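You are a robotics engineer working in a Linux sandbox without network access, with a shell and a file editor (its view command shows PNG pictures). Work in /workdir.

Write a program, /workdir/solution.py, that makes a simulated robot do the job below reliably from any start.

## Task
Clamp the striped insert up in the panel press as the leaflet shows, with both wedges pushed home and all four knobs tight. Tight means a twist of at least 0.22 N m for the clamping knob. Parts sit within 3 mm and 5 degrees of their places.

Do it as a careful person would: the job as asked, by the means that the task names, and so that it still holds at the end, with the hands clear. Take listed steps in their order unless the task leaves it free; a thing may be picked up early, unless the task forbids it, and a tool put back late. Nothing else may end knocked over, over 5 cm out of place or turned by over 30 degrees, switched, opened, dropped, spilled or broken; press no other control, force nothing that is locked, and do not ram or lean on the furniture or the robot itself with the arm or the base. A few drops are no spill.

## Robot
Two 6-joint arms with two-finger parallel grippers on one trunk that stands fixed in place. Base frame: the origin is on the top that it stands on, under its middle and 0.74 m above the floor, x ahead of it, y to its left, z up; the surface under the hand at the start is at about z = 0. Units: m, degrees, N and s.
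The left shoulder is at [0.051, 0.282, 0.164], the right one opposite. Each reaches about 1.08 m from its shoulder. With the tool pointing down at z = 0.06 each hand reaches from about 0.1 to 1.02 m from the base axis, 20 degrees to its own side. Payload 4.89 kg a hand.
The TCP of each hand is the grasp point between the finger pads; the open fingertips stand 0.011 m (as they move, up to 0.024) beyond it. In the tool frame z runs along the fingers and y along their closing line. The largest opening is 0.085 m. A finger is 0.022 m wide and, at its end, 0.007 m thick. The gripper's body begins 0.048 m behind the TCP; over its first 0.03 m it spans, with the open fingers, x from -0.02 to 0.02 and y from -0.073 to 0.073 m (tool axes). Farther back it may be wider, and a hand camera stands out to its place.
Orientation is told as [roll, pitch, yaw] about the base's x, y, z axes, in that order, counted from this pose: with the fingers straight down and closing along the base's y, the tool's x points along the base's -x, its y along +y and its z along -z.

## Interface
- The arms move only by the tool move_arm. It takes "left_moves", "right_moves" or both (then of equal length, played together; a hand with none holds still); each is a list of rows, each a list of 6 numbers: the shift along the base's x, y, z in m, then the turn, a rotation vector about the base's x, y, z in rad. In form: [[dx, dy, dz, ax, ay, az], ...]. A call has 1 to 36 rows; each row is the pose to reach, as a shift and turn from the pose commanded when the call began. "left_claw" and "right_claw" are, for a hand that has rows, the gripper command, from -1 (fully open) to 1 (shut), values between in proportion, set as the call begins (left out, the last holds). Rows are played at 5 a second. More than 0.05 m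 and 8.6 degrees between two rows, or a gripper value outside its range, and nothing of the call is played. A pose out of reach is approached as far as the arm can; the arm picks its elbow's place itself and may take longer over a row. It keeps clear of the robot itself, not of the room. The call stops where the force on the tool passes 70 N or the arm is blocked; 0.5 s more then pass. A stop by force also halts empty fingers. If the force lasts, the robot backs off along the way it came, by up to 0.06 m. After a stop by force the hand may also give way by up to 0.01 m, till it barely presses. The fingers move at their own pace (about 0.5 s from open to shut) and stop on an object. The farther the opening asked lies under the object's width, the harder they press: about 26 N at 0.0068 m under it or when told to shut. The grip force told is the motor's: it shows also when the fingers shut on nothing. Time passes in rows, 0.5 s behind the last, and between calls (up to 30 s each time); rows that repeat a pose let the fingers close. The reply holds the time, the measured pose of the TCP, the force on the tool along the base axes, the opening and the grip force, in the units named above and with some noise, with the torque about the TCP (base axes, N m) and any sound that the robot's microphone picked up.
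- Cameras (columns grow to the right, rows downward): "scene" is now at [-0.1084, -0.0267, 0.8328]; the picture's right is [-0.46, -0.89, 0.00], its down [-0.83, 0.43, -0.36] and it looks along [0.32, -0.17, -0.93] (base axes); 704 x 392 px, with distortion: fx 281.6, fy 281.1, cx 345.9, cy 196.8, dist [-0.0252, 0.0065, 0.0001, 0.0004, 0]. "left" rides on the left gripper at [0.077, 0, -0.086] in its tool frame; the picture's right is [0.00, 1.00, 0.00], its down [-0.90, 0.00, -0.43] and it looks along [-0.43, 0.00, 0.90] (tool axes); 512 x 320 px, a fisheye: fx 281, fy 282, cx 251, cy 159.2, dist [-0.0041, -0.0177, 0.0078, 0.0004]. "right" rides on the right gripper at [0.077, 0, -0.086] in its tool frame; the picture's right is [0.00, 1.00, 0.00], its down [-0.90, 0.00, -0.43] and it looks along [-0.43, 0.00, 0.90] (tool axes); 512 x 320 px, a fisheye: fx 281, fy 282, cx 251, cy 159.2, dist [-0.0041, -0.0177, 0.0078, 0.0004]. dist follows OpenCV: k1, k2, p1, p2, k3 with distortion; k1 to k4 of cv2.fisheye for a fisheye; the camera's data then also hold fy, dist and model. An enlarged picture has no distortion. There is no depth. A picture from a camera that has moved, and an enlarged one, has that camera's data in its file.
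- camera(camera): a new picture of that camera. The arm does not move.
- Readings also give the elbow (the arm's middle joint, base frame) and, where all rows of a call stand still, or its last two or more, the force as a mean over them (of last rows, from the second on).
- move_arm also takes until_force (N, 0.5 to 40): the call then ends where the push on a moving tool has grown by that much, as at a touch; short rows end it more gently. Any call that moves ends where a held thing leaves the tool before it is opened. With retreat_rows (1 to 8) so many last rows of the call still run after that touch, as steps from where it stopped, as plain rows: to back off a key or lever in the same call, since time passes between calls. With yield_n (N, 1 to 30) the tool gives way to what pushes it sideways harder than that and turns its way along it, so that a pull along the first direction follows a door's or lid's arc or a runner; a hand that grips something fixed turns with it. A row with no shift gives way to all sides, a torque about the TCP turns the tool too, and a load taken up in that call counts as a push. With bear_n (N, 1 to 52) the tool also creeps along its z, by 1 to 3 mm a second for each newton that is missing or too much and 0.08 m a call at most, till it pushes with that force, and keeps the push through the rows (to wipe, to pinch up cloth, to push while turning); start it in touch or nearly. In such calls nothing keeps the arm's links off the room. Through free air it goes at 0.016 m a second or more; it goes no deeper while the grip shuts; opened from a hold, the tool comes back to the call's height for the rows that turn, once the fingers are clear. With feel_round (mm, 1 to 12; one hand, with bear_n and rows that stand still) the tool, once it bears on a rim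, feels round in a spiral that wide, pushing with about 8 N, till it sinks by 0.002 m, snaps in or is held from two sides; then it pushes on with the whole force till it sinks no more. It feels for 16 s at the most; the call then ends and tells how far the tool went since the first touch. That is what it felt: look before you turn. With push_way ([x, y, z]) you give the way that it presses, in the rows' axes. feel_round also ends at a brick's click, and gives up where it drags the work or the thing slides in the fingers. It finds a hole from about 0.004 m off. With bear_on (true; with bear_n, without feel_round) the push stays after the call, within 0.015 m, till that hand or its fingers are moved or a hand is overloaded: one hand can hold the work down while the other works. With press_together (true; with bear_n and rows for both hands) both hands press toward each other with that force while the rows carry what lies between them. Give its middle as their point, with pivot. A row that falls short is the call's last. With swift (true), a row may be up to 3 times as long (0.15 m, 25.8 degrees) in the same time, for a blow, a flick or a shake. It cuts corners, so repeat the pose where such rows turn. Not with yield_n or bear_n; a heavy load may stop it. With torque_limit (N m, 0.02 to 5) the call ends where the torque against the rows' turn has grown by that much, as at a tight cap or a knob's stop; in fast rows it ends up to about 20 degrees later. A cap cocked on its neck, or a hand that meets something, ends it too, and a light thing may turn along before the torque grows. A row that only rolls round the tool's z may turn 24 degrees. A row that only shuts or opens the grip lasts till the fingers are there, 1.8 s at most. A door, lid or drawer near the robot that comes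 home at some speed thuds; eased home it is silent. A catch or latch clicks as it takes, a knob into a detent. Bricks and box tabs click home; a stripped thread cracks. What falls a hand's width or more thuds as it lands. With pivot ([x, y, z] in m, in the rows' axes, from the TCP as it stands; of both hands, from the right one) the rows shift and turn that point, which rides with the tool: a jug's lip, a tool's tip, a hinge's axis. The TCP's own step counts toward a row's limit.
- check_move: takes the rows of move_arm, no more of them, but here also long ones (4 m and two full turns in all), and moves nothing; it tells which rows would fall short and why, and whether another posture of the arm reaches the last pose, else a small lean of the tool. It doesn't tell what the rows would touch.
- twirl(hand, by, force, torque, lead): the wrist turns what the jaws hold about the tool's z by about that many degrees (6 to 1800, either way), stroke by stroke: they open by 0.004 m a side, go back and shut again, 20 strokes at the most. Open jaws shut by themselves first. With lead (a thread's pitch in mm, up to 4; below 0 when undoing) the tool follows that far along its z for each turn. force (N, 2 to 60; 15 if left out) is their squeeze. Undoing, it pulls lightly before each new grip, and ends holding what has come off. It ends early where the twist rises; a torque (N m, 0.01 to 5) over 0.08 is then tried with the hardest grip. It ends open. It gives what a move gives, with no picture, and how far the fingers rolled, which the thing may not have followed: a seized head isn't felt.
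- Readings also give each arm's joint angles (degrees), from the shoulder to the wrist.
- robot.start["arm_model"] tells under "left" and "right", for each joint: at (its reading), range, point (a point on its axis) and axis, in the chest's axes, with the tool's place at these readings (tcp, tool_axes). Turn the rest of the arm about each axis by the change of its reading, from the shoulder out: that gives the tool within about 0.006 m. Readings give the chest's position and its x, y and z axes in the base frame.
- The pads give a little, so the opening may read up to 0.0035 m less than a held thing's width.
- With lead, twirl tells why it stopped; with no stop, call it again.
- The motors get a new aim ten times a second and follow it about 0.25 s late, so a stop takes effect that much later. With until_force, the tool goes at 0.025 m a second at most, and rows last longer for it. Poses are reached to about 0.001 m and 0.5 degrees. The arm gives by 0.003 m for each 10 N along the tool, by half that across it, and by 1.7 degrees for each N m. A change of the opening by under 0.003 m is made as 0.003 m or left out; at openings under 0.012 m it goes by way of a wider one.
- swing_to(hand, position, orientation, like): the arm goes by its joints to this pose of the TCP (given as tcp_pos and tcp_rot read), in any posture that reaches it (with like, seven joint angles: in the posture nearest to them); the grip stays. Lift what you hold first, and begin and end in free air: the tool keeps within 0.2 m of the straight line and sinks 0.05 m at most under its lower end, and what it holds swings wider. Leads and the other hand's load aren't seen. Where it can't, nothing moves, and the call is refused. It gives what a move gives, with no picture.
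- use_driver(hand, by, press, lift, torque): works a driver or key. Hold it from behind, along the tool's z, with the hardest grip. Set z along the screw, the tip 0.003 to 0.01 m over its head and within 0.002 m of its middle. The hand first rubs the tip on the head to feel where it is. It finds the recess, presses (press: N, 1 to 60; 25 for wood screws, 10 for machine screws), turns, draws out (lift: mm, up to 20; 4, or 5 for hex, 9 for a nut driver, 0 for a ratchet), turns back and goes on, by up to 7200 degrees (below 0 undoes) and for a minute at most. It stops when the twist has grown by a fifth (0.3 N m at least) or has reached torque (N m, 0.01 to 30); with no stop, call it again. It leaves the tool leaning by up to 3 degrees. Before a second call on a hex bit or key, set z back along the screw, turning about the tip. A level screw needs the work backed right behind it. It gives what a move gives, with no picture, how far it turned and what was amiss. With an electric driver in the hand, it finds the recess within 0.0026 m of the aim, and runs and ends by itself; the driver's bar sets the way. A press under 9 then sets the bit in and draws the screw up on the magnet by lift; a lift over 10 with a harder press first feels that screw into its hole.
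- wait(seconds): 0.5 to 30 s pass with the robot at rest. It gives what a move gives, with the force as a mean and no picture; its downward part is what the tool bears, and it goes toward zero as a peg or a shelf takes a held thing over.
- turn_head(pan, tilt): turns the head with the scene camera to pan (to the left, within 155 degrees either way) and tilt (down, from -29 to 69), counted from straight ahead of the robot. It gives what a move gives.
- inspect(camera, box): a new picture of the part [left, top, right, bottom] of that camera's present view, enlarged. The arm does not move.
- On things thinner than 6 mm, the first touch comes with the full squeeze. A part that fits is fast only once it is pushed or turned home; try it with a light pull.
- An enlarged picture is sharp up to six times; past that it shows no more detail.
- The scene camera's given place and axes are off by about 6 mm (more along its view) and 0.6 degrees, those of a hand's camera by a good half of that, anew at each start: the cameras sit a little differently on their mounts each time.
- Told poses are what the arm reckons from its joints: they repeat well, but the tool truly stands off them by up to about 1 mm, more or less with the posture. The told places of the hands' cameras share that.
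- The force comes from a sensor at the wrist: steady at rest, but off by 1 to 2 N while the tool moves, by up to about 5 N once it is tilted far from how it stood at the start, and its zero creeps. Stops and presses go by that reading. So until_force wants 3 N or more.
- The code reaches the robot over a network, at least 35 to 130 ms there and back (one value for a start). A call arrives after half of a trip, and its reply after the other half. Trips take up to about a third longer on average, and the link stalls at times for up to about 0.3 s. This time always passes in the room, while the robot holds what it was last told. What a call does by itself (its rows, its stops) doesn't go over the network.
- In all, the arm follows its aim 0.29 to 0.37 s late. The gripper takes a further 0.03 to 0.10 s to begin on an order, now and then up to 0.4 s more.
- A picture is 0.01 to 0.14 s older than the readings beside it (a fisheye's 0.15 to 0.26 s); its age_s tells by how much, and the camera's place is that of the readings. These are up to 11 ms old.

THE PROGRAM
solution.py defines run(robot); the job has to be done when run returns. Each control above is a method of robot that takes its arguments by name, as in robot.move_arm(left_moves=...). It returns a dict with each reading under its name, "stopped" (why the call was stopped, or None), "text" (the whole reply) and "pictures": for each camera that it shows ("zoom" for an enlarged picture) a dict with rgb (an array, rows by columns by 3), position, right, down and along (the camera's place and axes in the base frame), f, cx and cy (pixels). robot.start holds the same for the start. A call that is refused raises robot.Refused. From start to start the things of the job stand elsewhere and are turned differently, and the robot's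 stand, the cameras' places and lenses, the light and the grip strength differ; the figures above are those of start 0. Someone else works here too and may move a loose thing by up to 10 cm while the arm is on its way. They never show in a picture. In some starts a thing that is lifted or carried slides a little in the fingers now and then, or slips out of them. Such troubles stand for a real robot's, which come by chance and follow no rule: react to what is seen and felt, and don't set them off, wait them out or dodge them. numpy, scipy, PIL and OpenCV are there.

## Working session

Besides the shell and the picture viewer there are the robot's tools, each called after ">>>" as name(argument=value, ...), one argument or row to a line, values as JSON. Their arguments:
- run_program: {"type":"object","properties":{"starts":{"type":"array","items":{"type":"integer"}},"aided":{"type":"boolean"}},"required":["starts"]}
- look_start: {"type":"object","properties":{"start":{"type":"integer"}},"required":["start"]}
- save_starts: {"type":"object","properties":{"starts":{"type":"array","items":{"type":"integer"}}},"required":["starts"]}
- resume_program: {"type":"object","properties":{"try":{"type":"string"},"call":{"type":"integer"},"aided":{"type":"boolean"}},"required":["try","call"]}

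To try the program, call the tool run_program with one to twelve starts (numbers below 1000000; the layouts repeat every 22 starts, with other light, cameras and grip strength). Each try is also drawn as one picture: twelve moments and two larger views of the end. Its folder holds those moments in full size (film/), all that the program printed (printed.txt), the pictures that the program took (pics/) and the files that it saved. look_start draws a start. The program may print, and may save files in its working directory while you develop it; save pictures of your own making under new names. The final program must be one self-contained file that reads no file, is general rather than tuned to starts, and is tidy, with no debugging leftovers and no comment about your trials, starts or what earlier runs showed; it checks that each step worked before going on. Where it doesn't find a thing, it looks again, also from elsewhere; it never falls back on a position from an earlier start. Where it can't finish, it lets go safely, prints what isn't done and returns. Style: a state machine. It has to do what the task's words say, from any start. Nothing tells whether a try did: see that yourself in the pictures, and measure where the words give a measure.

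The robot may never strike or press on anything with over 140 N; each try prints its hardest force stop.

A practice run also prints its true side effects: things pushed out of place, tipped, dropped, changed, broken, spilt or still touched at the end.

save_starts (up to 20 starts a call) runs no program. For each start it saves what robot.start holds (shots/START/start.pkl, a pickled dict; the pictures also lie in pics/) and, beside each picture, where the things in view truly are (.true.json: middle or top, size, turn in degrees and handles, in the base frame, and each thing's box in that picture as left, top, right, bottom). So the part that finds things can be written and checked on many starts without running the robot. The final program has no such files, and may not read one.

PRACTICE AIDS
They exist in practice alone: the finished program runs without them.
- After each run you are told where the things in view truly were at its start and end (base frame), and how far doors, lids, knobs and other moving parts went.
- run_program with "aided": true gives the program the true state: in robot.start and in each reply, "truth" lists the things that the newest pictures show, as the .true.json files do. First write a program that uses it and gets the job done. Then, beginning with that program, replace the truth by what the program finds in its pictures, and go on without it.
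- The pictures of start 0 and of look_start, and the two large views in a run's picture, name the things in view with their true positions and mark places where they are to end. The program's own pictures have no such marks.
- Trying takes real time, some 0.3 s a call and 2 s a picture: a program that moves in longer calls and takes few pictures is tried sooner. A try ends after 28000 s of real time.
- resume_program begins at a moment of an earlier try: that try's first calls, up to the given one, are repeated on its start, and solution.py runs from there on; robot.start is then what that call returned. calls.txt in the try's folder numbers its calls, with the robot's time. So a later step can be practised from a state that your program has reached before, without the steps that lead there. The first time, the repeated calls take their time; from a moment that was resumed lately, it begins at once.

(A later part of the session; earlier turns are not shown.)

>>> run_program(
  starts=[0,1,3,4,5,6,7,8,9,10,12,17],
  aided=true,
)

```text
start 0: the program ran to its end; ended at 1468 s after 850 calls; force stops 0; side effects: none; picture: runs/028_start0/film.png
truly, at the start (base frame, m): maple stave middle [0.202, -0.32, 0.007], turned 131.0 degrees; walnut strip middle [0.189, -0.193, 0.007], turned 175.0 degrees; padauk stave middle [0.317, -0.277, 0.007], turned -87.0 degrees; walnut strip middle [0.419, -0.334, 0.007], turned -99.0 degrees; maple stave middle [0.463, -0.103, 0.007], turned -87.0 degrees; pressure bar middle [0.511, -0.419, 0.006], turned 119.0 degrees; wedge middle [0.592, 0.216, 0.006], turned -72.0 degrees; caul middle [0.293, 0.101, 0.01], turned -92.0 degrees; wedge middle [0.473, 0.252, 0.006], turned -91.0 degrees; caul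 middle [0.333, 0.156, 0.01], turned -85.0 degrees; thick washer middle [0.21, 0.208, 0.013], turned -90.0 degrees; thick washer middle [0.259, 0.21, 0.013], turned -87.0 degrees; thick washer middle [0.33, 0.208, 0.013], turned -90.0 degrees; thick washer middle [0.373, 0.209, 0.013], turned -94.0 degrees; clamping knob middle [0.291, 0.299, 0.012], turned -126.0 degrees; clamping knob middle [0.071, 0.141, 0.012], turned 101.0 degrees
truly, at the end (base frame, m): maple stave middle [0.365, -0.07, 0.031], turned 90.0 degrees; walnut strip middle [0.341, -0.07, 0.031], turned 90.0 degrees; padauk stave middle [0.317, -0.07, 0.031], turned -90.0 degrees; walnut strip middle [0.293, -0.071, 0.031], turned -90.0 degrees; maple stave middle [0.269, -0.069, 0.031], turned -90.0 degrees; pressure bar middle [0.242, -0.07, 0.03], turned 90.0 degrees; wedge middle [0.225, -0.004, 0.03], turned 94.0 degrees; caul middle [0.304, -0.13, 0.048], turned -90.0 degrees; wedge middle [0.224, -0.138, 0.03], turned -94.0 degrees; caul middle [0.304, -0.01, 0.048], turned -90.0 degrees; thick washer middle [0.408, -0.13, 0.059], turned -94.0 degrees; thick washer middle [0.2, -0.129, 0.059], turned -79.0 degrees; thick washer middle [0.201, -0.01, 0.059], turned -86.0 degrees; thick washer middle [0.408, -0.011, 0.059], turned -110.0 degrees; clamping knob middle [0.2, -0.13, 0.073], turned -100.0 degrees; clamping knob middle [0.2, -0.01, 0.073], turned -159.0 degrees
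pick: the fingers didn't shut on the washer
pick: the fingers didn't shut on the washer
pick: the fingers didn't shut on the washer
pick: the fingers didn't shut on the washer
pick: the fingers didn't shut on the washer
pick: the fingers didn't shut on the washer
pick: the fingers didn't shut on the washer
pick: the fingers didn't shut on the washer
pick: the fingers didn't shut on the washer
pick: the fingers didn't shut on the washer
Done: the insert is clamped up in the press.

start 1: the program ran to its end; ended at 1230 s after 637 calls; force stops 0; side effects: none; picture: runs/028_start1/film.png
truly, at the start (base frame, m): maple stave middle [0.168, -0.282, 0.007], turned -95.0 degrees; walnut strip middle [0.221, -0.394, 0.007], turned 88.0 degrees; padauk stave middle [0.318, -0.307, 0.007], turned -93.0 degrees; walnut strip middle [0.363, -0.302, 0.007], turned -90.0 degrees; maple stave middle [0.408, -0.289, 0.007], turned -87.0 degrees; pressure bar middle [0.555, -0.366, 0.006], turned -38.0 degrees; wedge middle [0.462, 0.119, 0.006], turned 106.0 degrees; caul middle [0.258, 0.1, 0.01], turned -90.0 degrees; wedge middle [0.439, -0.012, 0.006], turned 87.0 degrees; caul middle [0.275, 0.15, 0.01], turned -90.0 degrees; thick washer middle [0.225, 0.208, 0.013], turned -84.0 degrees; thick washer middle [0.27, 0.208, 0.013], turned -90.0 degrees; thick washer middle [0.319, 0.209, 0.013], turned -87.0 degrees; thick washer middle [0.38, 0.205, 0.013], turned -94.0 degrees; clamping knob middle [0.415, 0.284, 0.012], turned 151.0 degrees; clamping knob middle [0.106, 0.207, 0.012], turned 50.0 degrees
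truly, at the end (base frame, m): maple stave middle [0.365, -0.069, 0.031], turned -90.0 degrees; walnut strip middle [0.341, -0.07, 0.031], turned 90.0 degrees; padauk stave middle [0.317, -0.07, 0.031], turned -90.0 degrees; walnut strip middle [0.293, -0.07, 0.031], turned -90.0 degrees; maple stave middle [0.269, -0.07, 0.031], turned -90.0 degrees; pressure bar middle [0.242, -0.07, 0.03], turned -90.0 degrees; wedge middle [0.225, -0.004, 0.03], turned 94.0 degrees; caul middle [0.304, -0.01, 0.048], turned -90.0 degrees; wedge middle [0.224, -0.136, 0.03], turned -94.0 degrees; caul middle [0.304, -0.129, 0.048], turned -90.0 degrees; thick washer middle [0.2, -0.13, 0.059], turned -82.0 degrees; thick washer middle [0.199, -0.01, 0.059], turned -90.0 degrees; thick washer middle [0.408, -0.13, 0.059], turned -88.0 degrees; thick washer middle [0.408, -0.01, 0.059], turned -93.0 degrees; clamping knob middle [0.2, -0.13, 0.073], turned 128.0 degrees; clamping knob middle [0.2, -0.01, 0.073], turned 120.0 degrees
Done: the insert is clamped up in the press.

start 3: the program ran to its end; ended at 1223 s after 641 calls; force stops 0; side effects: none; picture: runs/028_start3/film.png
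truly, at the start (base frame, m): maple stave middle [0.223, -0.385, 0.007], turned -94.0 degrees; walnut strip middle [0.046, -0.13, 0.007], turned -39.0 degrees; padauk stave middle [0.307, -0.39, 0.007], turned -87.0 degrees; walnut strip middle [0.361, -0.342, 0.007], turned -88.0 degrees; maple stave middle [0.412, -0.399, 0.007], turned -95.0 degrees; pressure bar middle [0.465, -0.245, 0.006], turned -88.0 degrees; wedge middle [0.436, 0.271, 0.006], turned 88.0 degrees; caul middle [0.3, 0.033, 0.01], turned -79.0 degrees; wedge middle [0.541, 0.147, 0.006], turned 38.0 degrees; caul middle [0.336, 0.106, 0.01], turned -89.0 degrees; thick washer middle [0.212, 0.156, 0.013], turned -79.0 degrees; thick washer middle [0.252, 0.156, 0.013], turned -89.0 degrees; thick washer middle [0.33, 0.158, 0.013], turned -90.0 degrees; thick washer middle [0.394, 0.16, 0.013], turned -80.0 degrees; clamping knob middle [0.076, 0.09, 0.012], turned 56.0 degrees; clamping knob middle [0.2, 0.222, 0.012], turned -31.0 degrees
truly, at the end (base frame, m): maple stave middle [0.269, -0.12, 0.031], turned -90.0 degrees; walnut strip middle [0.293, -0.119, 0.031], turned -90.0 degrees; padauk stave middle [0.317, -0.12, 0.031], turned -90.0 degrees; walnut strip middle [0.341, -0.12, 0.031], turned -90.0 degrees; maple stave middle [0.365, -0.12, 0.031], turned -90.0 degrees; pressure bar middle [0.242, -0.12, 0.03], turned -90.0 degrees; wedge middle [0.224, -0.053, 0.03], turned 94.0 degrees; caul middle [0.305, -0.18, 0.048], turned -90.0 degrees; wedge middle [0.225, -0.186, 0.03], turned -94.0 degrees; caul middle [0.304, -0.06, 0.048], turned -91.0 degrees; thick washer middle [0.2, -0.06, 0.059], turned -80.0 degrees; thick washer middle [0.409, -0.06, 0.059], turned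 -90.0 degrees; thick washer middle [0.408, -0.18, 0.059], turned -92.0 degrees; thick washer middle [0.2, -0.18, 0.059], turned -108.0 degrees; clamping knob middle [0.408, -0.06, 0.073], turned 18.0 degrees; clamping knob middle [0.2, -0.18, 0.073], turned -36.0 degrees
Done: the insert is clamped up in the press.

start 4: the program ran to its end; ended at 1416 s after 815 calls; force stops 0; side effects: none; picture: runs/028_start4/film.png
truly, at the start (base frame, m): maple stave middle [0.042, -0.202, 0.007], turned -56.0 degrees; walnut strip middle [0.142, -0.298, 0.007], turned -93.0 degrees; padauk stave middle [0.197, -0.298, 0.007], turned -92.0 degrees; walnut strip middle [0.281, -0.303, 0.007], turned -103.0 degrees; maple stave middle [0.428, -0.393, 0.007], turned 37.0 degrees; pressure bar middle [0.359, -0.127, 0.006], turned -89.0 degrees; wedge middle [0.243, 0.253, 0.006], turned -179.0 degrees; caul middle [0.182, 0.09, 0.01], turned -89.0 degrees; wedge middle [0.458, 0.252, 0.006], turned 126.0 degrees; caul middle [0.184, 0.152, 0.01], turned -98.0 degrees; thick washer middle [0.11, 0.208, 0.013], turned -90.0 degrees; thick washer middle [0.17, 0.208, 0.013], turned -90.0 degrees; thick washer middle [0.235, 0.207, 0.013], turned -91.0 degrees; thick washer middle [0.29, 0.208, 0.013], turned -90.0 degrees; clamping knob middle [0.376, 0.283, 0.012], turned 12.0 degrees; clamping knob middle [0.214, 0.395, 0.012], turned 30.0 degrees
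truly, at the end (base frame, m): maple stave middle [0.169, -0.07, 0.031], turned -90.0 degrees; walnut strip middle [0.193, -0.07, 0.031], turned -90.0 degrees; padauk stave middle [0.217, -0.07, 0.031], turned -90.0 degrees; walnut strip middle [0.241, -0.07, 0.031], turned -90.0 degrees; maple stave middle [0.265, -0.07, 0.031], turned 90.0 degrees; pressure bar middle [0.142, -0.07, 0.03], turned -90.0 degrees; wedge middle [0.125, -0.004, 0.03], turned 94.0 degrees; caul middle [0.203, -0.009, 0.048], turned -90.0 degrees; wedge middle [0.124, -0.136, 0.03], turned -94.0 degrees; caul middle [0.205, -0.129, 0.048], turned -90.0 degrees; thick washer middle [0.1, -0.009, 0.059], turned 62.0 degrees; thick washer middle [0.1, -0.13, 0.059], turned -88.0 degrees; thick washer middle [0.308, -0.131, 0.059], turned -90.0 degrees; thick washer middle [0.308, -0.009, 0.059], turned -89.0 degrees; clamping knob middle [0.1, -0.13, 0.073], turned -7.0 degrees; clamping knob middle [0.1, -0.01, 0.073], turned -10.0 degrees
Done: the insert is clamped up in the press.

start 5: the program ran to its end; ended at 839 s after 514 calls; force stops 0; side effects: none; picture: runs/028_start5/film.png
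truly, at the start (base frame, m): maple stave middle [0.204, -0.365, 0.007], turned -80.0 degrees; walnut strip middle [0.07, -0.211, 0.007], turned 73.0 degrees; padauk stave middle [0.294, -0.277, 0.007], turned -93.0 degrees; walnut strip middle [0.363, -0.302, 0.007], turned -90.0 degrees; maple stave middle [0.412, -0.331, 0.007], turned -96.0 degrees; pressure bar middle [0.473, -0.307, 0.006], turned -90.0 degrees; wedge middle [0.427, 0.055, 0.006], turned 1.0 degrees; caul middle [0.303, 0.09, 0.01], turned -90.0 degrees; wedge middle [0.508, 0.229, 0.006], turned 91.0 degrees; caul middle [0.363, 0.152, 0.01], turned -89.0 degrees; thick washer middle [0.221, 0.209, 0.013], turned -88.0 degrees; thick washer middle [0.27, 0.208, 0.013], turned -90.0 degrees; thick washer middle [0.35, 0.209, 0.013], turned -92.0 degrees; thick washer middle [0.39, 0.208, 0.013], turned -90.0 degrees; clamping knob middle [0.237, 0.349, 0.012], turned -78.0 degrees; clamping knob middle [0.092, 0.169, 0.012], turned -63.0 degrees
truly, at the end (base frame, m): maple stave middle [0.269, -0.071, 0.031], turned -90.0 degrees; walnut strip middle [0.293, -0.07, 0.031], turned 90.0 degrees; padauk stave middle [0.317, -0.07, 0.031], turned -90.0 degrees; walnut strip middle [0.341, -0.07, 0.031], turned -90.0 degrees; maple stave middle [0.365, -0.07, 0.031], turned -90.0 degrees; pressure bar middle [0.242, -0.069, 0.03], turned -90.0 degrees; wedge middle [0.224, -0.003, 0.03], turned 94.0 degrees; caul middle [0.304, -0.13, 0.048], turned -90.0 degrees; wedge middle [0.225, -0.136, 0.03], turned -94.0 degrees; caul middle [0.304, -0.01, 0.048], turned -90.0 degrees; thick washer middle [0.221, 0.209, 0.013], turned -88.0 degrees; thick washer middle [0.27, 0.208, 0.013], turned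 -90.0 degrees; thick washer middle [0.35, 0.209, 0.013], turned -92.0 degrees; thick washer middle [0.384, 0.252, 0.002], turned 66.0 degrees; clamping knob middle [0.237, 0.349, 0.012], turned -78.0 degrees; clamping knob middle [0.092, 0.169, 0.012], turned -63.0 degrees
pick: the fingers met something beside the maple stave
pick: the hand was stopped: stopped in row 4 (left hand): the held thing left the tool; the commanded pose is now the measured one
pick: the fingers didn't shut on the washer
pick: the fingers didn't shut on the washer
pick: the fingers didn't shut on the washer
pick: the fingers didn't shut on the washer
pick: the fingers didn't shut on the washer
pick: the fingers didn't shut on the washer
pick: the fingers didn't shut on the washer
pick: the fingers didn't shut on the washer
pick: the fingers didn't shut on the washer
pick: the fingers didn't shut on the washer
Not done: not in place: 4 x washer, 4 x knob; knobs not tight: 4

start 6: the program ran to its end; ended at 1438 s after 769 calls; force stops 0; side effects: none; picture: runs/028_start6/film.png
truly, at the start (base frame, m): maple stave middle [0.05, -0.236, 0.007], turned 176.0 degrees; walnut strip middle [0.242, -0.365, 0.007], turned -90.0 degrees; padauk stave middle [0.304, -0.391, 0.007], turned -96.0 degrees; walnut strip middle [0.366, -0.321, 0.007], turned -89.0 degrees; maple stave middle [0.41, -0.332, 0.007], turned 92.0 degrees; pressure bar middle [0.465, -0.376, 0.006], turned -84.0 degrees; wedge middle [0.429, 0.089, 0.006], turned 167.0 degrees; caul middle [0.34, 0.034, 0.01], turned -86.0 degrees; wedge middle [0.164, 0.266, 0.006], turned -148.0 degrees; caul middle [0.298, 0.34, 0.01], turned 177.0 degrees; thick washer middle [0.21, 0.158, 0.013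], turned -90.0 degrees; thick washer middle [0.27, 0.158, 0.013], turned -90.0 degrees; thick washer middle [0.33, 0.158, 0.013], turned -90.0 degrees; thick washer middle [0.39, 0.158, 0.013], turned -90.0 degrees; clamping knob middle [0.097, 0.059, 0.012], turned 101.0 degrees; clamping knob middle [0.157, 0.016, 0.012], turned 76.0 degrees
truly, at the end (base frame, m): maple stave middle [0.269, -0.12, 0.031], turned -90.0 degrees; walnut strip middle [0.293, -0.12, 0.031], turned -90.0 degrees; padauk stave middle [0.317, -0.12, 0.031], turned -90.0 degrees; walnut strip middle [0.341, -0.12, 0.031], turned -90.0 degrees; maple stave middle [0.365, -0.12, 0.031], turned 90.0 degrees; pressure bar middle [0.242, -0.12, 0.03], turned -90.0 degrees; wedge middle [0.224, -0.186, 0.03], turned -94.0 degrees; caul middle [0.304, -0.06, 0.048], turned -90.0 degrees; wedge middle [0.224, -0.053, 0.03], turned 94.0 degrees; caul middle [0.303, -0.18, 0.048], turned 90.0 degrees; thick washer middle [0.2, -0.18, 0.06], turned -121.0 degrees; thick washer middle [0.199, -0.06, 0.06], turned 27.0 degrees; thick washer middle [0.408, -0.06, 0.06], turned -105.0 degrees; thick washer middle [0.408, -0.179, 0.06], turned 19.0 degrees; clamping knob middle [0.2, -0.18, 0.074], turned -144.0 degrees; clamping knob middle [0.2, -0.06, 0.074], turned 162.0 degrees
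pick: the fingers didn't shut on the maple stave
pick: the fingers didn't shut on the washer
pick: the fingers didn't shut on the washer
pick: the fingers didn't shut on the washer
pick: the fingers didn't shut on the washer
pick: the fingers didn't shut on the washer
close_in: there is no room to take the knob
approach: no hand can get at a knob
approach: no hand can get at a knob
approach: no hand can get at a knob
approach: no hand can get at a knob
approach: no hand can get at a knob
approach: no hand can get at a knob
approach: no hand can get at a knob
approach: no hand can get at a knob
approach: no hand can get at a knob
Not done: not in place: 1 x knob; knobs not tight: 4

start 7: the program ran to its end; ended at 942 s after 559 calls; force stops 0; side effects: none; picture: runs/028_start7/film.png
truly, at the start (base frame, m): maple stave middle [0.243, -0.363, 0.007], turned 87.0 degrees; walnut strip middle [0.097, -0.231, 0.007], turned -69.0 degrees; padauk stave middle [0.309, -0.352, 0.007], turned -90.0 degrees; walnut strip middle [0.37, -0.352, 0.007], turned -94.0 degrees; maple stave middle [0.185, -0.38, 0.007], turned 88.0 degrees; pressure bar middle [0.486, -0.41, 0.006], turned 2.0 degrees; wedge middle [0.322, 0.333, 0.006], turned 135.0 degrees; caul middle [0.252, 0.009, 0.01], turned -91.0 degrees; wedge middle [0.465, 0.31, 0.006], turned 18.0 degrees; caul middle [0.215, 0.081, 0.01], turned -89.0 degrees; thick washer middle [0.21, 0.158, 0.013], turned -90.0 degrees; thick washer middle [0.271, 0.159, 0.013], turned -84.0 degrees; thick washer middle [0.335, 0.159, 0.013], turned -85.0 degrees; thick washer middle [0.39, 0.158, 0.013], turned -90.0 degrees; clamping knob middle [0.18, 0.213, 0.012], turned -110.0 degrees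; clamping knob middle [0.528, 0.161, 0.012], turned 144.0 degrees
truly, at the end (base frame, m): maple stave middle [0.365, -0.12, 0.031], turned 90.0 degrees; walnut strip middle [0.341, -0.12, 0.031], turned -90.0 degrees; padauk stave middle [0.317, -0.12, 0.031], turned -90.0 degrees; walnut strip middle [0.293, -0.12, 0.031], turned -90.0 degrees; maple stave middle [0.269, -0.12, 0.031], turned 90.0 degrees; pressure bar middle [0.242, -0.12, 0.03], turned 90.0 degrees; wedge middle [0.224, -0.054, 0.03], turned 94.0 degrees; caul middle [0.304, -0.181, 0.048], turned -90.0 degrees; wedge middle [0.224, -0.186, 0.03], turned -94.0 degrees; caul middle [0.305, -0.06, 0.048], turned -90.0 degrees; thick washer middle [0.21, 0.158, 0.013], turned -90.0 degrees; thick washer middle [0.269, 0.16, 0.013], turned -95.0 degrees; thick washer middle [0.33, 0.18, 0.003], turned -87.0 degrees; thick washer middle [0.4, 0.09, 0.002], turned 16.0 degrees; clamping knob middle [0.18, 0.213, 0.012], turned -110.0 degrees; clamping knob middle [0.528, 0.161, 0.012], turned 144.0 degrees
pick: the fingers met something beside the maple stave
seat: the padauk stave has tipped in the fingers
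pick: the fingers didn't shut on the washer
pick: the fingers didn't shut on the washer
pick: the fingers didn't shut on the washer
pick: the hand was stopped: stopped in row 3 (left hand): the held thing left the tool; the commanded pose is now the measured one
pick: the fingers didn't shut on the washer
pick: the fingers didn't shut on the washer
pick: the fingers didn't shut on the washer
pick: the fingers didn't shut on the washer
pick: the fingers didn't shut on the washer
Not done: not in place: 4 x washer, 4 x knob; knobs not tight: 4

start 8: the program ran to its end; ended at 595 s after 348 calls; force stops 0; side effects: none; picture: runs/028_start8/film.png
truly, at the start (base frame, m): maple stave middle [0.097, -0.193, 0.007], turned -67.0 degrees; walnut strip middle [0.185, -0.312, 0.007], turned -93.0 degrees; padauk stave middle [0.307, -0.35, 0.007], turned -102.0 degrees; walnut strip middle [0.233, -0.361, 0.007], turned -93.0 degrees; maple stave middle [0.413, -0.308, 0.007], turned -91.0 degrees; pressure bar middle [0.465, -0.323, 0.006], turned -91.0 degrees; wedge middle [0.333, 0.341, 0.006], turned -72.0 degrees; caul middle [0.462, -0.026, 0.01], turned -175.0 degrees; wedge middle [0.593, 0.29, 0.006], turned -99.0 degrees; caul middle [0.204, 0.255, 0.01], turned 90.0 degrees; thick washer middle [0.226, 0.206, 0.013], turned -89.0 degrees; thick washer middle [0.27, 0.208, 0.013], turned -90.0 degrees; thick washer middle [0.339, 0.21, 0.013], turned -93.0 degrees; thick washer middle [0.39, 0.211, 0.013], turned -89.0 degrees; clamping knob middle [0.194, 0.311, 0.012], turned 41.0 degrees; clamping knob middle [0.437, 0.297, 0.012], turned 105.0 degrees
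truly, at the end (base frame, m): maple stave middle [0.269, -0.07, 0.031], turned -90.0 degrees; walnut strip middle [0.341, -0.07, 0.031], turned -90.0 degrees; padauk stave middle [0.317, -0.07, 0.031], turned -90.0 degrees; walnut strip middle [0.293, -0.07, 0.031], turned -90.0 degrees; maple stave middle [0.365, -0.07, 0.031], turned -90.0 degrees; pressure bar middle [0.242, -0.07, 0.03], turned -90.0 degrees; wedge middle [0.224, -0.136, 0.03], turned -94.0 degrees; caul middle [0.462, -0.026, 0.01], turned -175.0 degrees; wedge middle [0.593, 0.29, 0.006], turned -99.0 degrees; caul middle [0.204, 0.255, 0.01], turned 90.0 degrees; thick washer middle [0.226, 0.206, 0.013], turned -89.0 degrees; thick washer middle [0.27, 0.208, 0.013], turned -90.0 degrees; thick washer middle [0.339, 0.21, 0.013], turned -93.0 degrees; thick washer middle [0.39, 0.211, 0.013], turned -89.0 degrees; clamping knob middle [0.194, 0.311, 0.012], turned 41.0 degrees; clamping knob middle [0.437, 0.297, 0.012], turned 105.0 degrees
close_in: there is no room to take the wedge
approach: no hand can get at a wedge
approach: no hand can get at a wedge
approach: no hand can get at a wedge
approach: no hand can get at a wedge
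approach: no hand can get at a wedge
close_in: there is no room to take the wedge
approach: no hand can get at a wedge
approach: no hand can get at a wedge
approach: no hand can get at a wedge
Not done: not in place: 2 x caul, 1 x wedge, 4 x washer, 4 x knob; knobs not tight: 4

start 9: the program ran to its end; ended at 1231 s after 675 calls; force stops 0; side effects: none; picture: runs/028_start9/film.png
truly, at the start (base frame, m): maple stave middle [0.264, -0.354, 0.007], turned -90.0 degrees; walnut strip middle [0.211, -0.347, 0.007], turned -98.0 degrees; padauk stave middle [0.136, -0.225, 0.007], turned 100.0 degrees; walnut strip middle [0.37, -0.401, 0.007], turned -85.0 degrees; maple stave middle [0.417, -0.352, 0.007], turned -90.0 degrees; pressure bar middle [0.46, -0.294, 0.006], turned -92.0 degrees; wedge middle [0.499, 0.094, 0.006], turned 95.0 degrees; caul middle [0.199, 0.02, 0.01], turned -87.0 degrees; wedge middle [0.488, 0.211, 0.006], turned -36.0 degrees; caul middle [0.293, 0.087, 0.01], turned -83.0 degrees; thick washer middle [0.222, 0.159, 0.013], turned -89.0 degrees; thick washer middle [0.276, 0.159, 0.013], turned -95.0 degrees; thick washer middle [0.33, 0.158, 0.013], turned -90.0 degrees; thick washer middle [0.399, 0.161, 0.013], turned -93.0 degrees; clamping knob middle [0.223, 0.275, 0.012], turned 155.0 degrees; clamping knob middle [0.101, -0.078, 0.012], turned -78.0 degrees
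truly, at the end (base frame, m): maple stave middle [0.365, -0.12, 0.031], turned -90.0 degrees; walnut strip middle [0.341, -0.119, 0.031], turned -90.0 degrees; padauk stave middle [0.317, -0.12, 0.031], turned 90.0 degrees; walnut strip middle [0.293, -0.12, 0.031], turned -90.0 degrees; maple stave middle [0.269, -0.12, 0.031], turned -90.0 degrees; pressure bar middle [0.242, -0.119, 0.03], turned -90.0 degrees; wedge middle [0.225, -0.054, 0.03], turned 94.0 degrees; caul middle [0.304, -0.18, 0.048], turned -90.0 degrees; wedge middle [0.225, -0.186, 0.03], turned -94.0 degrees; caul middle [0.305, -0.06, 0.048], turned -90.0 degrees; thick washer middle [0.2, -0.059, 0.059], turned -77.0 degrees; thick washer middle [0.2, -0.179, 0.059], turned -20.0 degrees; thick washer middle [0.408, -0.18, 0.059], turned -91.0 degrees; thick washer middle [0.408, -0.06, 0.059], turned -95.0 degrees; clamping knob middle [0.408, -0.06, 0.073], turned 31.0 degrees; clamping knob middle [0.408, -0.18, 0.073], turned 4.0 degrees
Done: the insert is clamped up in the press.

start 10: the program ran to its end; ended at 1392 s after 724 calls; force stops 0; side effects: none; picture: runs/028_start10/film.png
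truly, at the start (base frame, m): maple stave middle [0.149, -0.29, 0.007], turned 90.0 degrees; walnut strip middle [0.233, -0.399, 0.007], turned 76.0 degrees; padauk stave middle [0.303, -0.361, 0.007], turned -83.0 degrees; walnut strip middle [0.382, -0.387, 0.007], turned -78.0 degrees; maple stave middle [0.452, -0.214, 0.007], turned -86.0 degrees; pressure bar middle [0.568, -0.393, 0.006], turned -17.0 degrees; wedge middle [0.41, 0.033, 0.006], turned 89.0 degrees; caul middle [0.219, 0.037, 0.01], turned -85.0 degrees; wedge middle [0.318, 0.239, 0.006], turned 171.0 degrees; caul middle [0.316, 0.103, 0.01], turned -92.0 degrees; thick washer middle [0.202, 0.159, 0.013], turned -97.0 degrees; thick washer middle [0.27, 0.158, 0.013], turned -90.0 degrees; thick washer middle [0.328, 0.155, 0.013], turned -89.0 degrees; thick washer middle [0.386, 0.158, 0.013], turned -85.0 degrees; clamping knob middle [0.181, 0.351, 0.012], turned -78.0 degrees; clamping knob middle [0.057, 0.201, 0.012], turned -71.0 degrees
truly, at the end (base frame, m): maple stave middle [0.269, -0.12, 0.031], turned 90.0 degrees; walnut strip middle [0.293, -0.119, 0.031], turned 90.0 degrees; padauk stave middle [0.317, -0.12, 0.031], turned -90.0 degrees; walnut strip middle [0.341, -0.12, 0.031], turned -90.0 degrees; maple stave middle [0.365, -0.12, 0.031], turned -90.0 degrees; pressure bar middle [0.242, -0.12, 0.03], turned 90.0 degrees; wedge middle [0.224, -0.054, 0.03], turned 94.0 degrees; caul middle [0.304, -0.06, 0.048], turned -91.0 degrees; wedge middle [0.225, -0.186, 0.03], turned -94.0 degrees; caul middle [0.304, -0.18, 0.048], turned -90.0 degrees; thick washer middle [0.2, -0.18, 0.059], turned -132.0 degrees; thick washer middle [0.408, -0.18, 0.059], turned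 -91.0 degrees; thick washer middle [0.2, -0.059, 0.059], turned -119.0 degrees; thick washer middle [0.408, -0.059, 0.059], turned -84.0 degrees; clamping knob middle [0.2, -0.18, 0.073], turned -139.0 degrees; clamping knob middle [0.408, -0.18, 0.073], turned -162.0 degrees
seat: the maple stave doesn't show in the hand as it should
pick: the fingers met something beside the caul
pick: the hand was stopped: stopped in row 2 (left hand): the held thing left the tool; the commanded pose is now the measured one
Done: the insert is clamped up in the press.

start 12: the program ran to its end; ended at 1281 s after 666 calls; force stops 0; side effects: none; picture: runs/028_start12/film.png
truly, at the start (base frame, m): maple stave middle [0.072, -0.164, 0.007], turned -84.0 degrees; walnut strip middle [0.207, -0.321, 0.007], turned 108.0 degrees; padauk stave middle [0.313, -0.323, 0.007], turned -94.0 degrees; walnut strip middle [0.363, -0.274, 0.007], turned -92.0 degrees; maple stave middle [0.416, -0.295, 0.007], turned -91.0 degrees; pressure bar middle [0.467, -0.143, 0.006], turned -88.0 degrees; wedge middle [0.454, 0.0, 0.006], turned 86.0 degrees; caul middle [0.287, 0.086, 0.01], turned -87.0 degrees; wedge middle [0.299, 0.306, 0.006], turned 98.0 degrees; caul middle [0.264, 0.145, 0.01], turned -89.0 degrees; thick washer middle [0.21, 0.208, 0.013], turned -90.0 degrees; thick washer middle [0.284, 0.21, 0.013], turned -88.0 degrees; thick washer middle [0.332, 0.208, 0.013], turned -95.0 degrees; thick washer middle [0.39, 0.208, 0.013], turned -90.0 degrees; clamping knob middle [0.405, 0.325, 0.012], turned -122.0 degrees; clamping knob middle [0.141, 0.198, 0.012], turned -107.0 degrees
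truly, at the end (base frame, m): maple stave middle [0.269, -0.07, 0.031], turned -90.0 degrees; walnut strip middle [0.293, -0.07, 0.031], turned 90.0 degrees; padauk stave middle [0.317, -0.069, 0.031], turned -90.0 degrees; walnut strip middle [0.341, -0.069, 0.031], turned -90.0 degrees; maple stave middle [0.365, -0.069, 0.031], turned -90.0 degrees; pressure bar middle [0.242, -0.07, 0.03], turned -90.0 degrees; wedge middle [0.224, -0.136, 0.03], turned -94.0 degrees; caul middle [0.304, -0.13, 0.048], turned -90.0 degrees; wedge middle [0.225, -0.004, 0.03], turned 94.0 degrees; caul middle [0.304, -0.01, 0.048], turned -90.0 degrees; thick washer middle [0.2, -0.13, 0.059], turned -129.0 degrees; thick washer middle [0.408, -0.13, 0.059], turned 149.0 degrees; thick washer middle [0.2, -0.009, 0.059], turned -109.0 degrees; thick washer middle [0.408, -0.01, 0.059], turned -105.0 degrees; clamping knob middle [0.2, -0.01, 0.073], turned -103.0 degrees; clamping knob middle [0.2, -0.13, 0.073], turned -9.0 degrees
carry: the arm was stopped on its way: stopped in row 14 (left hand): the held thing left the tool; the commanded pose is now the measured one
Done: the insert is clamped up in the press.

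start 17: the program ran to its end; ended at 1313 s after 691 calls; force stops 0; side effects: none; picture: runs/028_start17/film.png
truly, at the start (base frame, m): maple stave middle [0.049, -0.237, 0.007], turned -159.0 degrees; walnut strip middle [0.203, -0.34, 0.007], turned -100.0 degrees; padauk stave middle [0.456, -0.141, 0.007], turned -90.0 degrees; walnut strip middle [0.32, -0.314, 0.007], turned -118.0 degrees; maple stave middle [0.413, -0.362, 0.007], turned -91.0 degrees; pressure bar middle [0.441, -0.507, 0.006], turned 170.0 degrees; wedge middle [0.592, 0.156, 0.006], turned -154.0 degrees; caul middle [0.275, 0.018, 0.01], turned 94.0 degrees; wedge middle [0.305, 0.32, 0.006], turned 110.0 degrees; caul middle [0.312, 0.095, 0.01], turned -82.0 degrees; thick washer middle [0.212, 0.161, 0.013], turned -94.0 degrees; thick washer middle [0.276, 0.156, 0.013], turned -88.0 degrees; thick washer middle [0.33, 0.158, 0.013], turned -90.0 degrees; thick washer middle [0.383, 0.157, 0.013], turned -84.0 degrees; clamping knob middle [0.015, 0.215, 0.012], turned 174.0 degrees; clamping knob middle [0.065, 0.071, 0.012], turned 168.0 degrees
truly, at the end (base frame, m): maple stave middle [0.269, -0.12, 0.031], turned -90.0 degrees; walnut strip middle [0.293, -0.12, 0.031], turned -90.0 degrees; padauk stave middle [0.317, -0.12, 0.031], turned -90.0 degrees; walnut strip middle [0.341, -0.12, 0.031], turned -90.0 degrees; maple stave middle [0.365, -0.119, 0.031], turned -90.0 degrees; pressure bar middle [0.242, -0.12, 0.03], turned -90.0 degrees; wedge middle [0.224, -0.187, 0.03], turned -94.0 degrees; caul middle [0.304, -0.18, 0.048], turned 90.0 degrees; wedge middle [0.224, -0.054, 0.03], turned 94.0 degrees; caul middle [0.304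, -0.06, 0.048], turned -90.0 degrees; thick washer middle [0.2, -0.059, 0.059], turned -64.0 degrees; thick washer middle [0.408, -0.179, 0.059], turned -94.0 degrees; thick washer middle [0.408, -0.059, 0.059], turned -91.0 degrees; thick washer middle [0.2, -0.18, 0.059], turned -128.0 degrees; clamping knob middle [0.2, -0.06, 0.073], turned -138.0 degrees; clamping knob middle [0.2, -0.18, 0.073], turned 2.0 degrees
approach: the knob isn't where it was seen
Done: the insert is clamped up in the press.
```

```bash
cd /workdir && wc -l src/*.py && ls runs | tail -20
```

```text
    70 src/0_head.py
   262 src/1_shapes.py
   215 src/2_arm.py
   486 src/3_vision.py
   226 src/4_plan.py
   337 src/5_cell.py
   585 src/6_job.py
  2181 total
020_start18
021_start13
022_start18
023_start13
024_start13
025_start18
026_start11
027_start19
028_start0
028_start1
028_start10
028_start12
028_start17
028_start3
028_start4
028_start5
028_start6
028_start7
028_start8
028_start9
```

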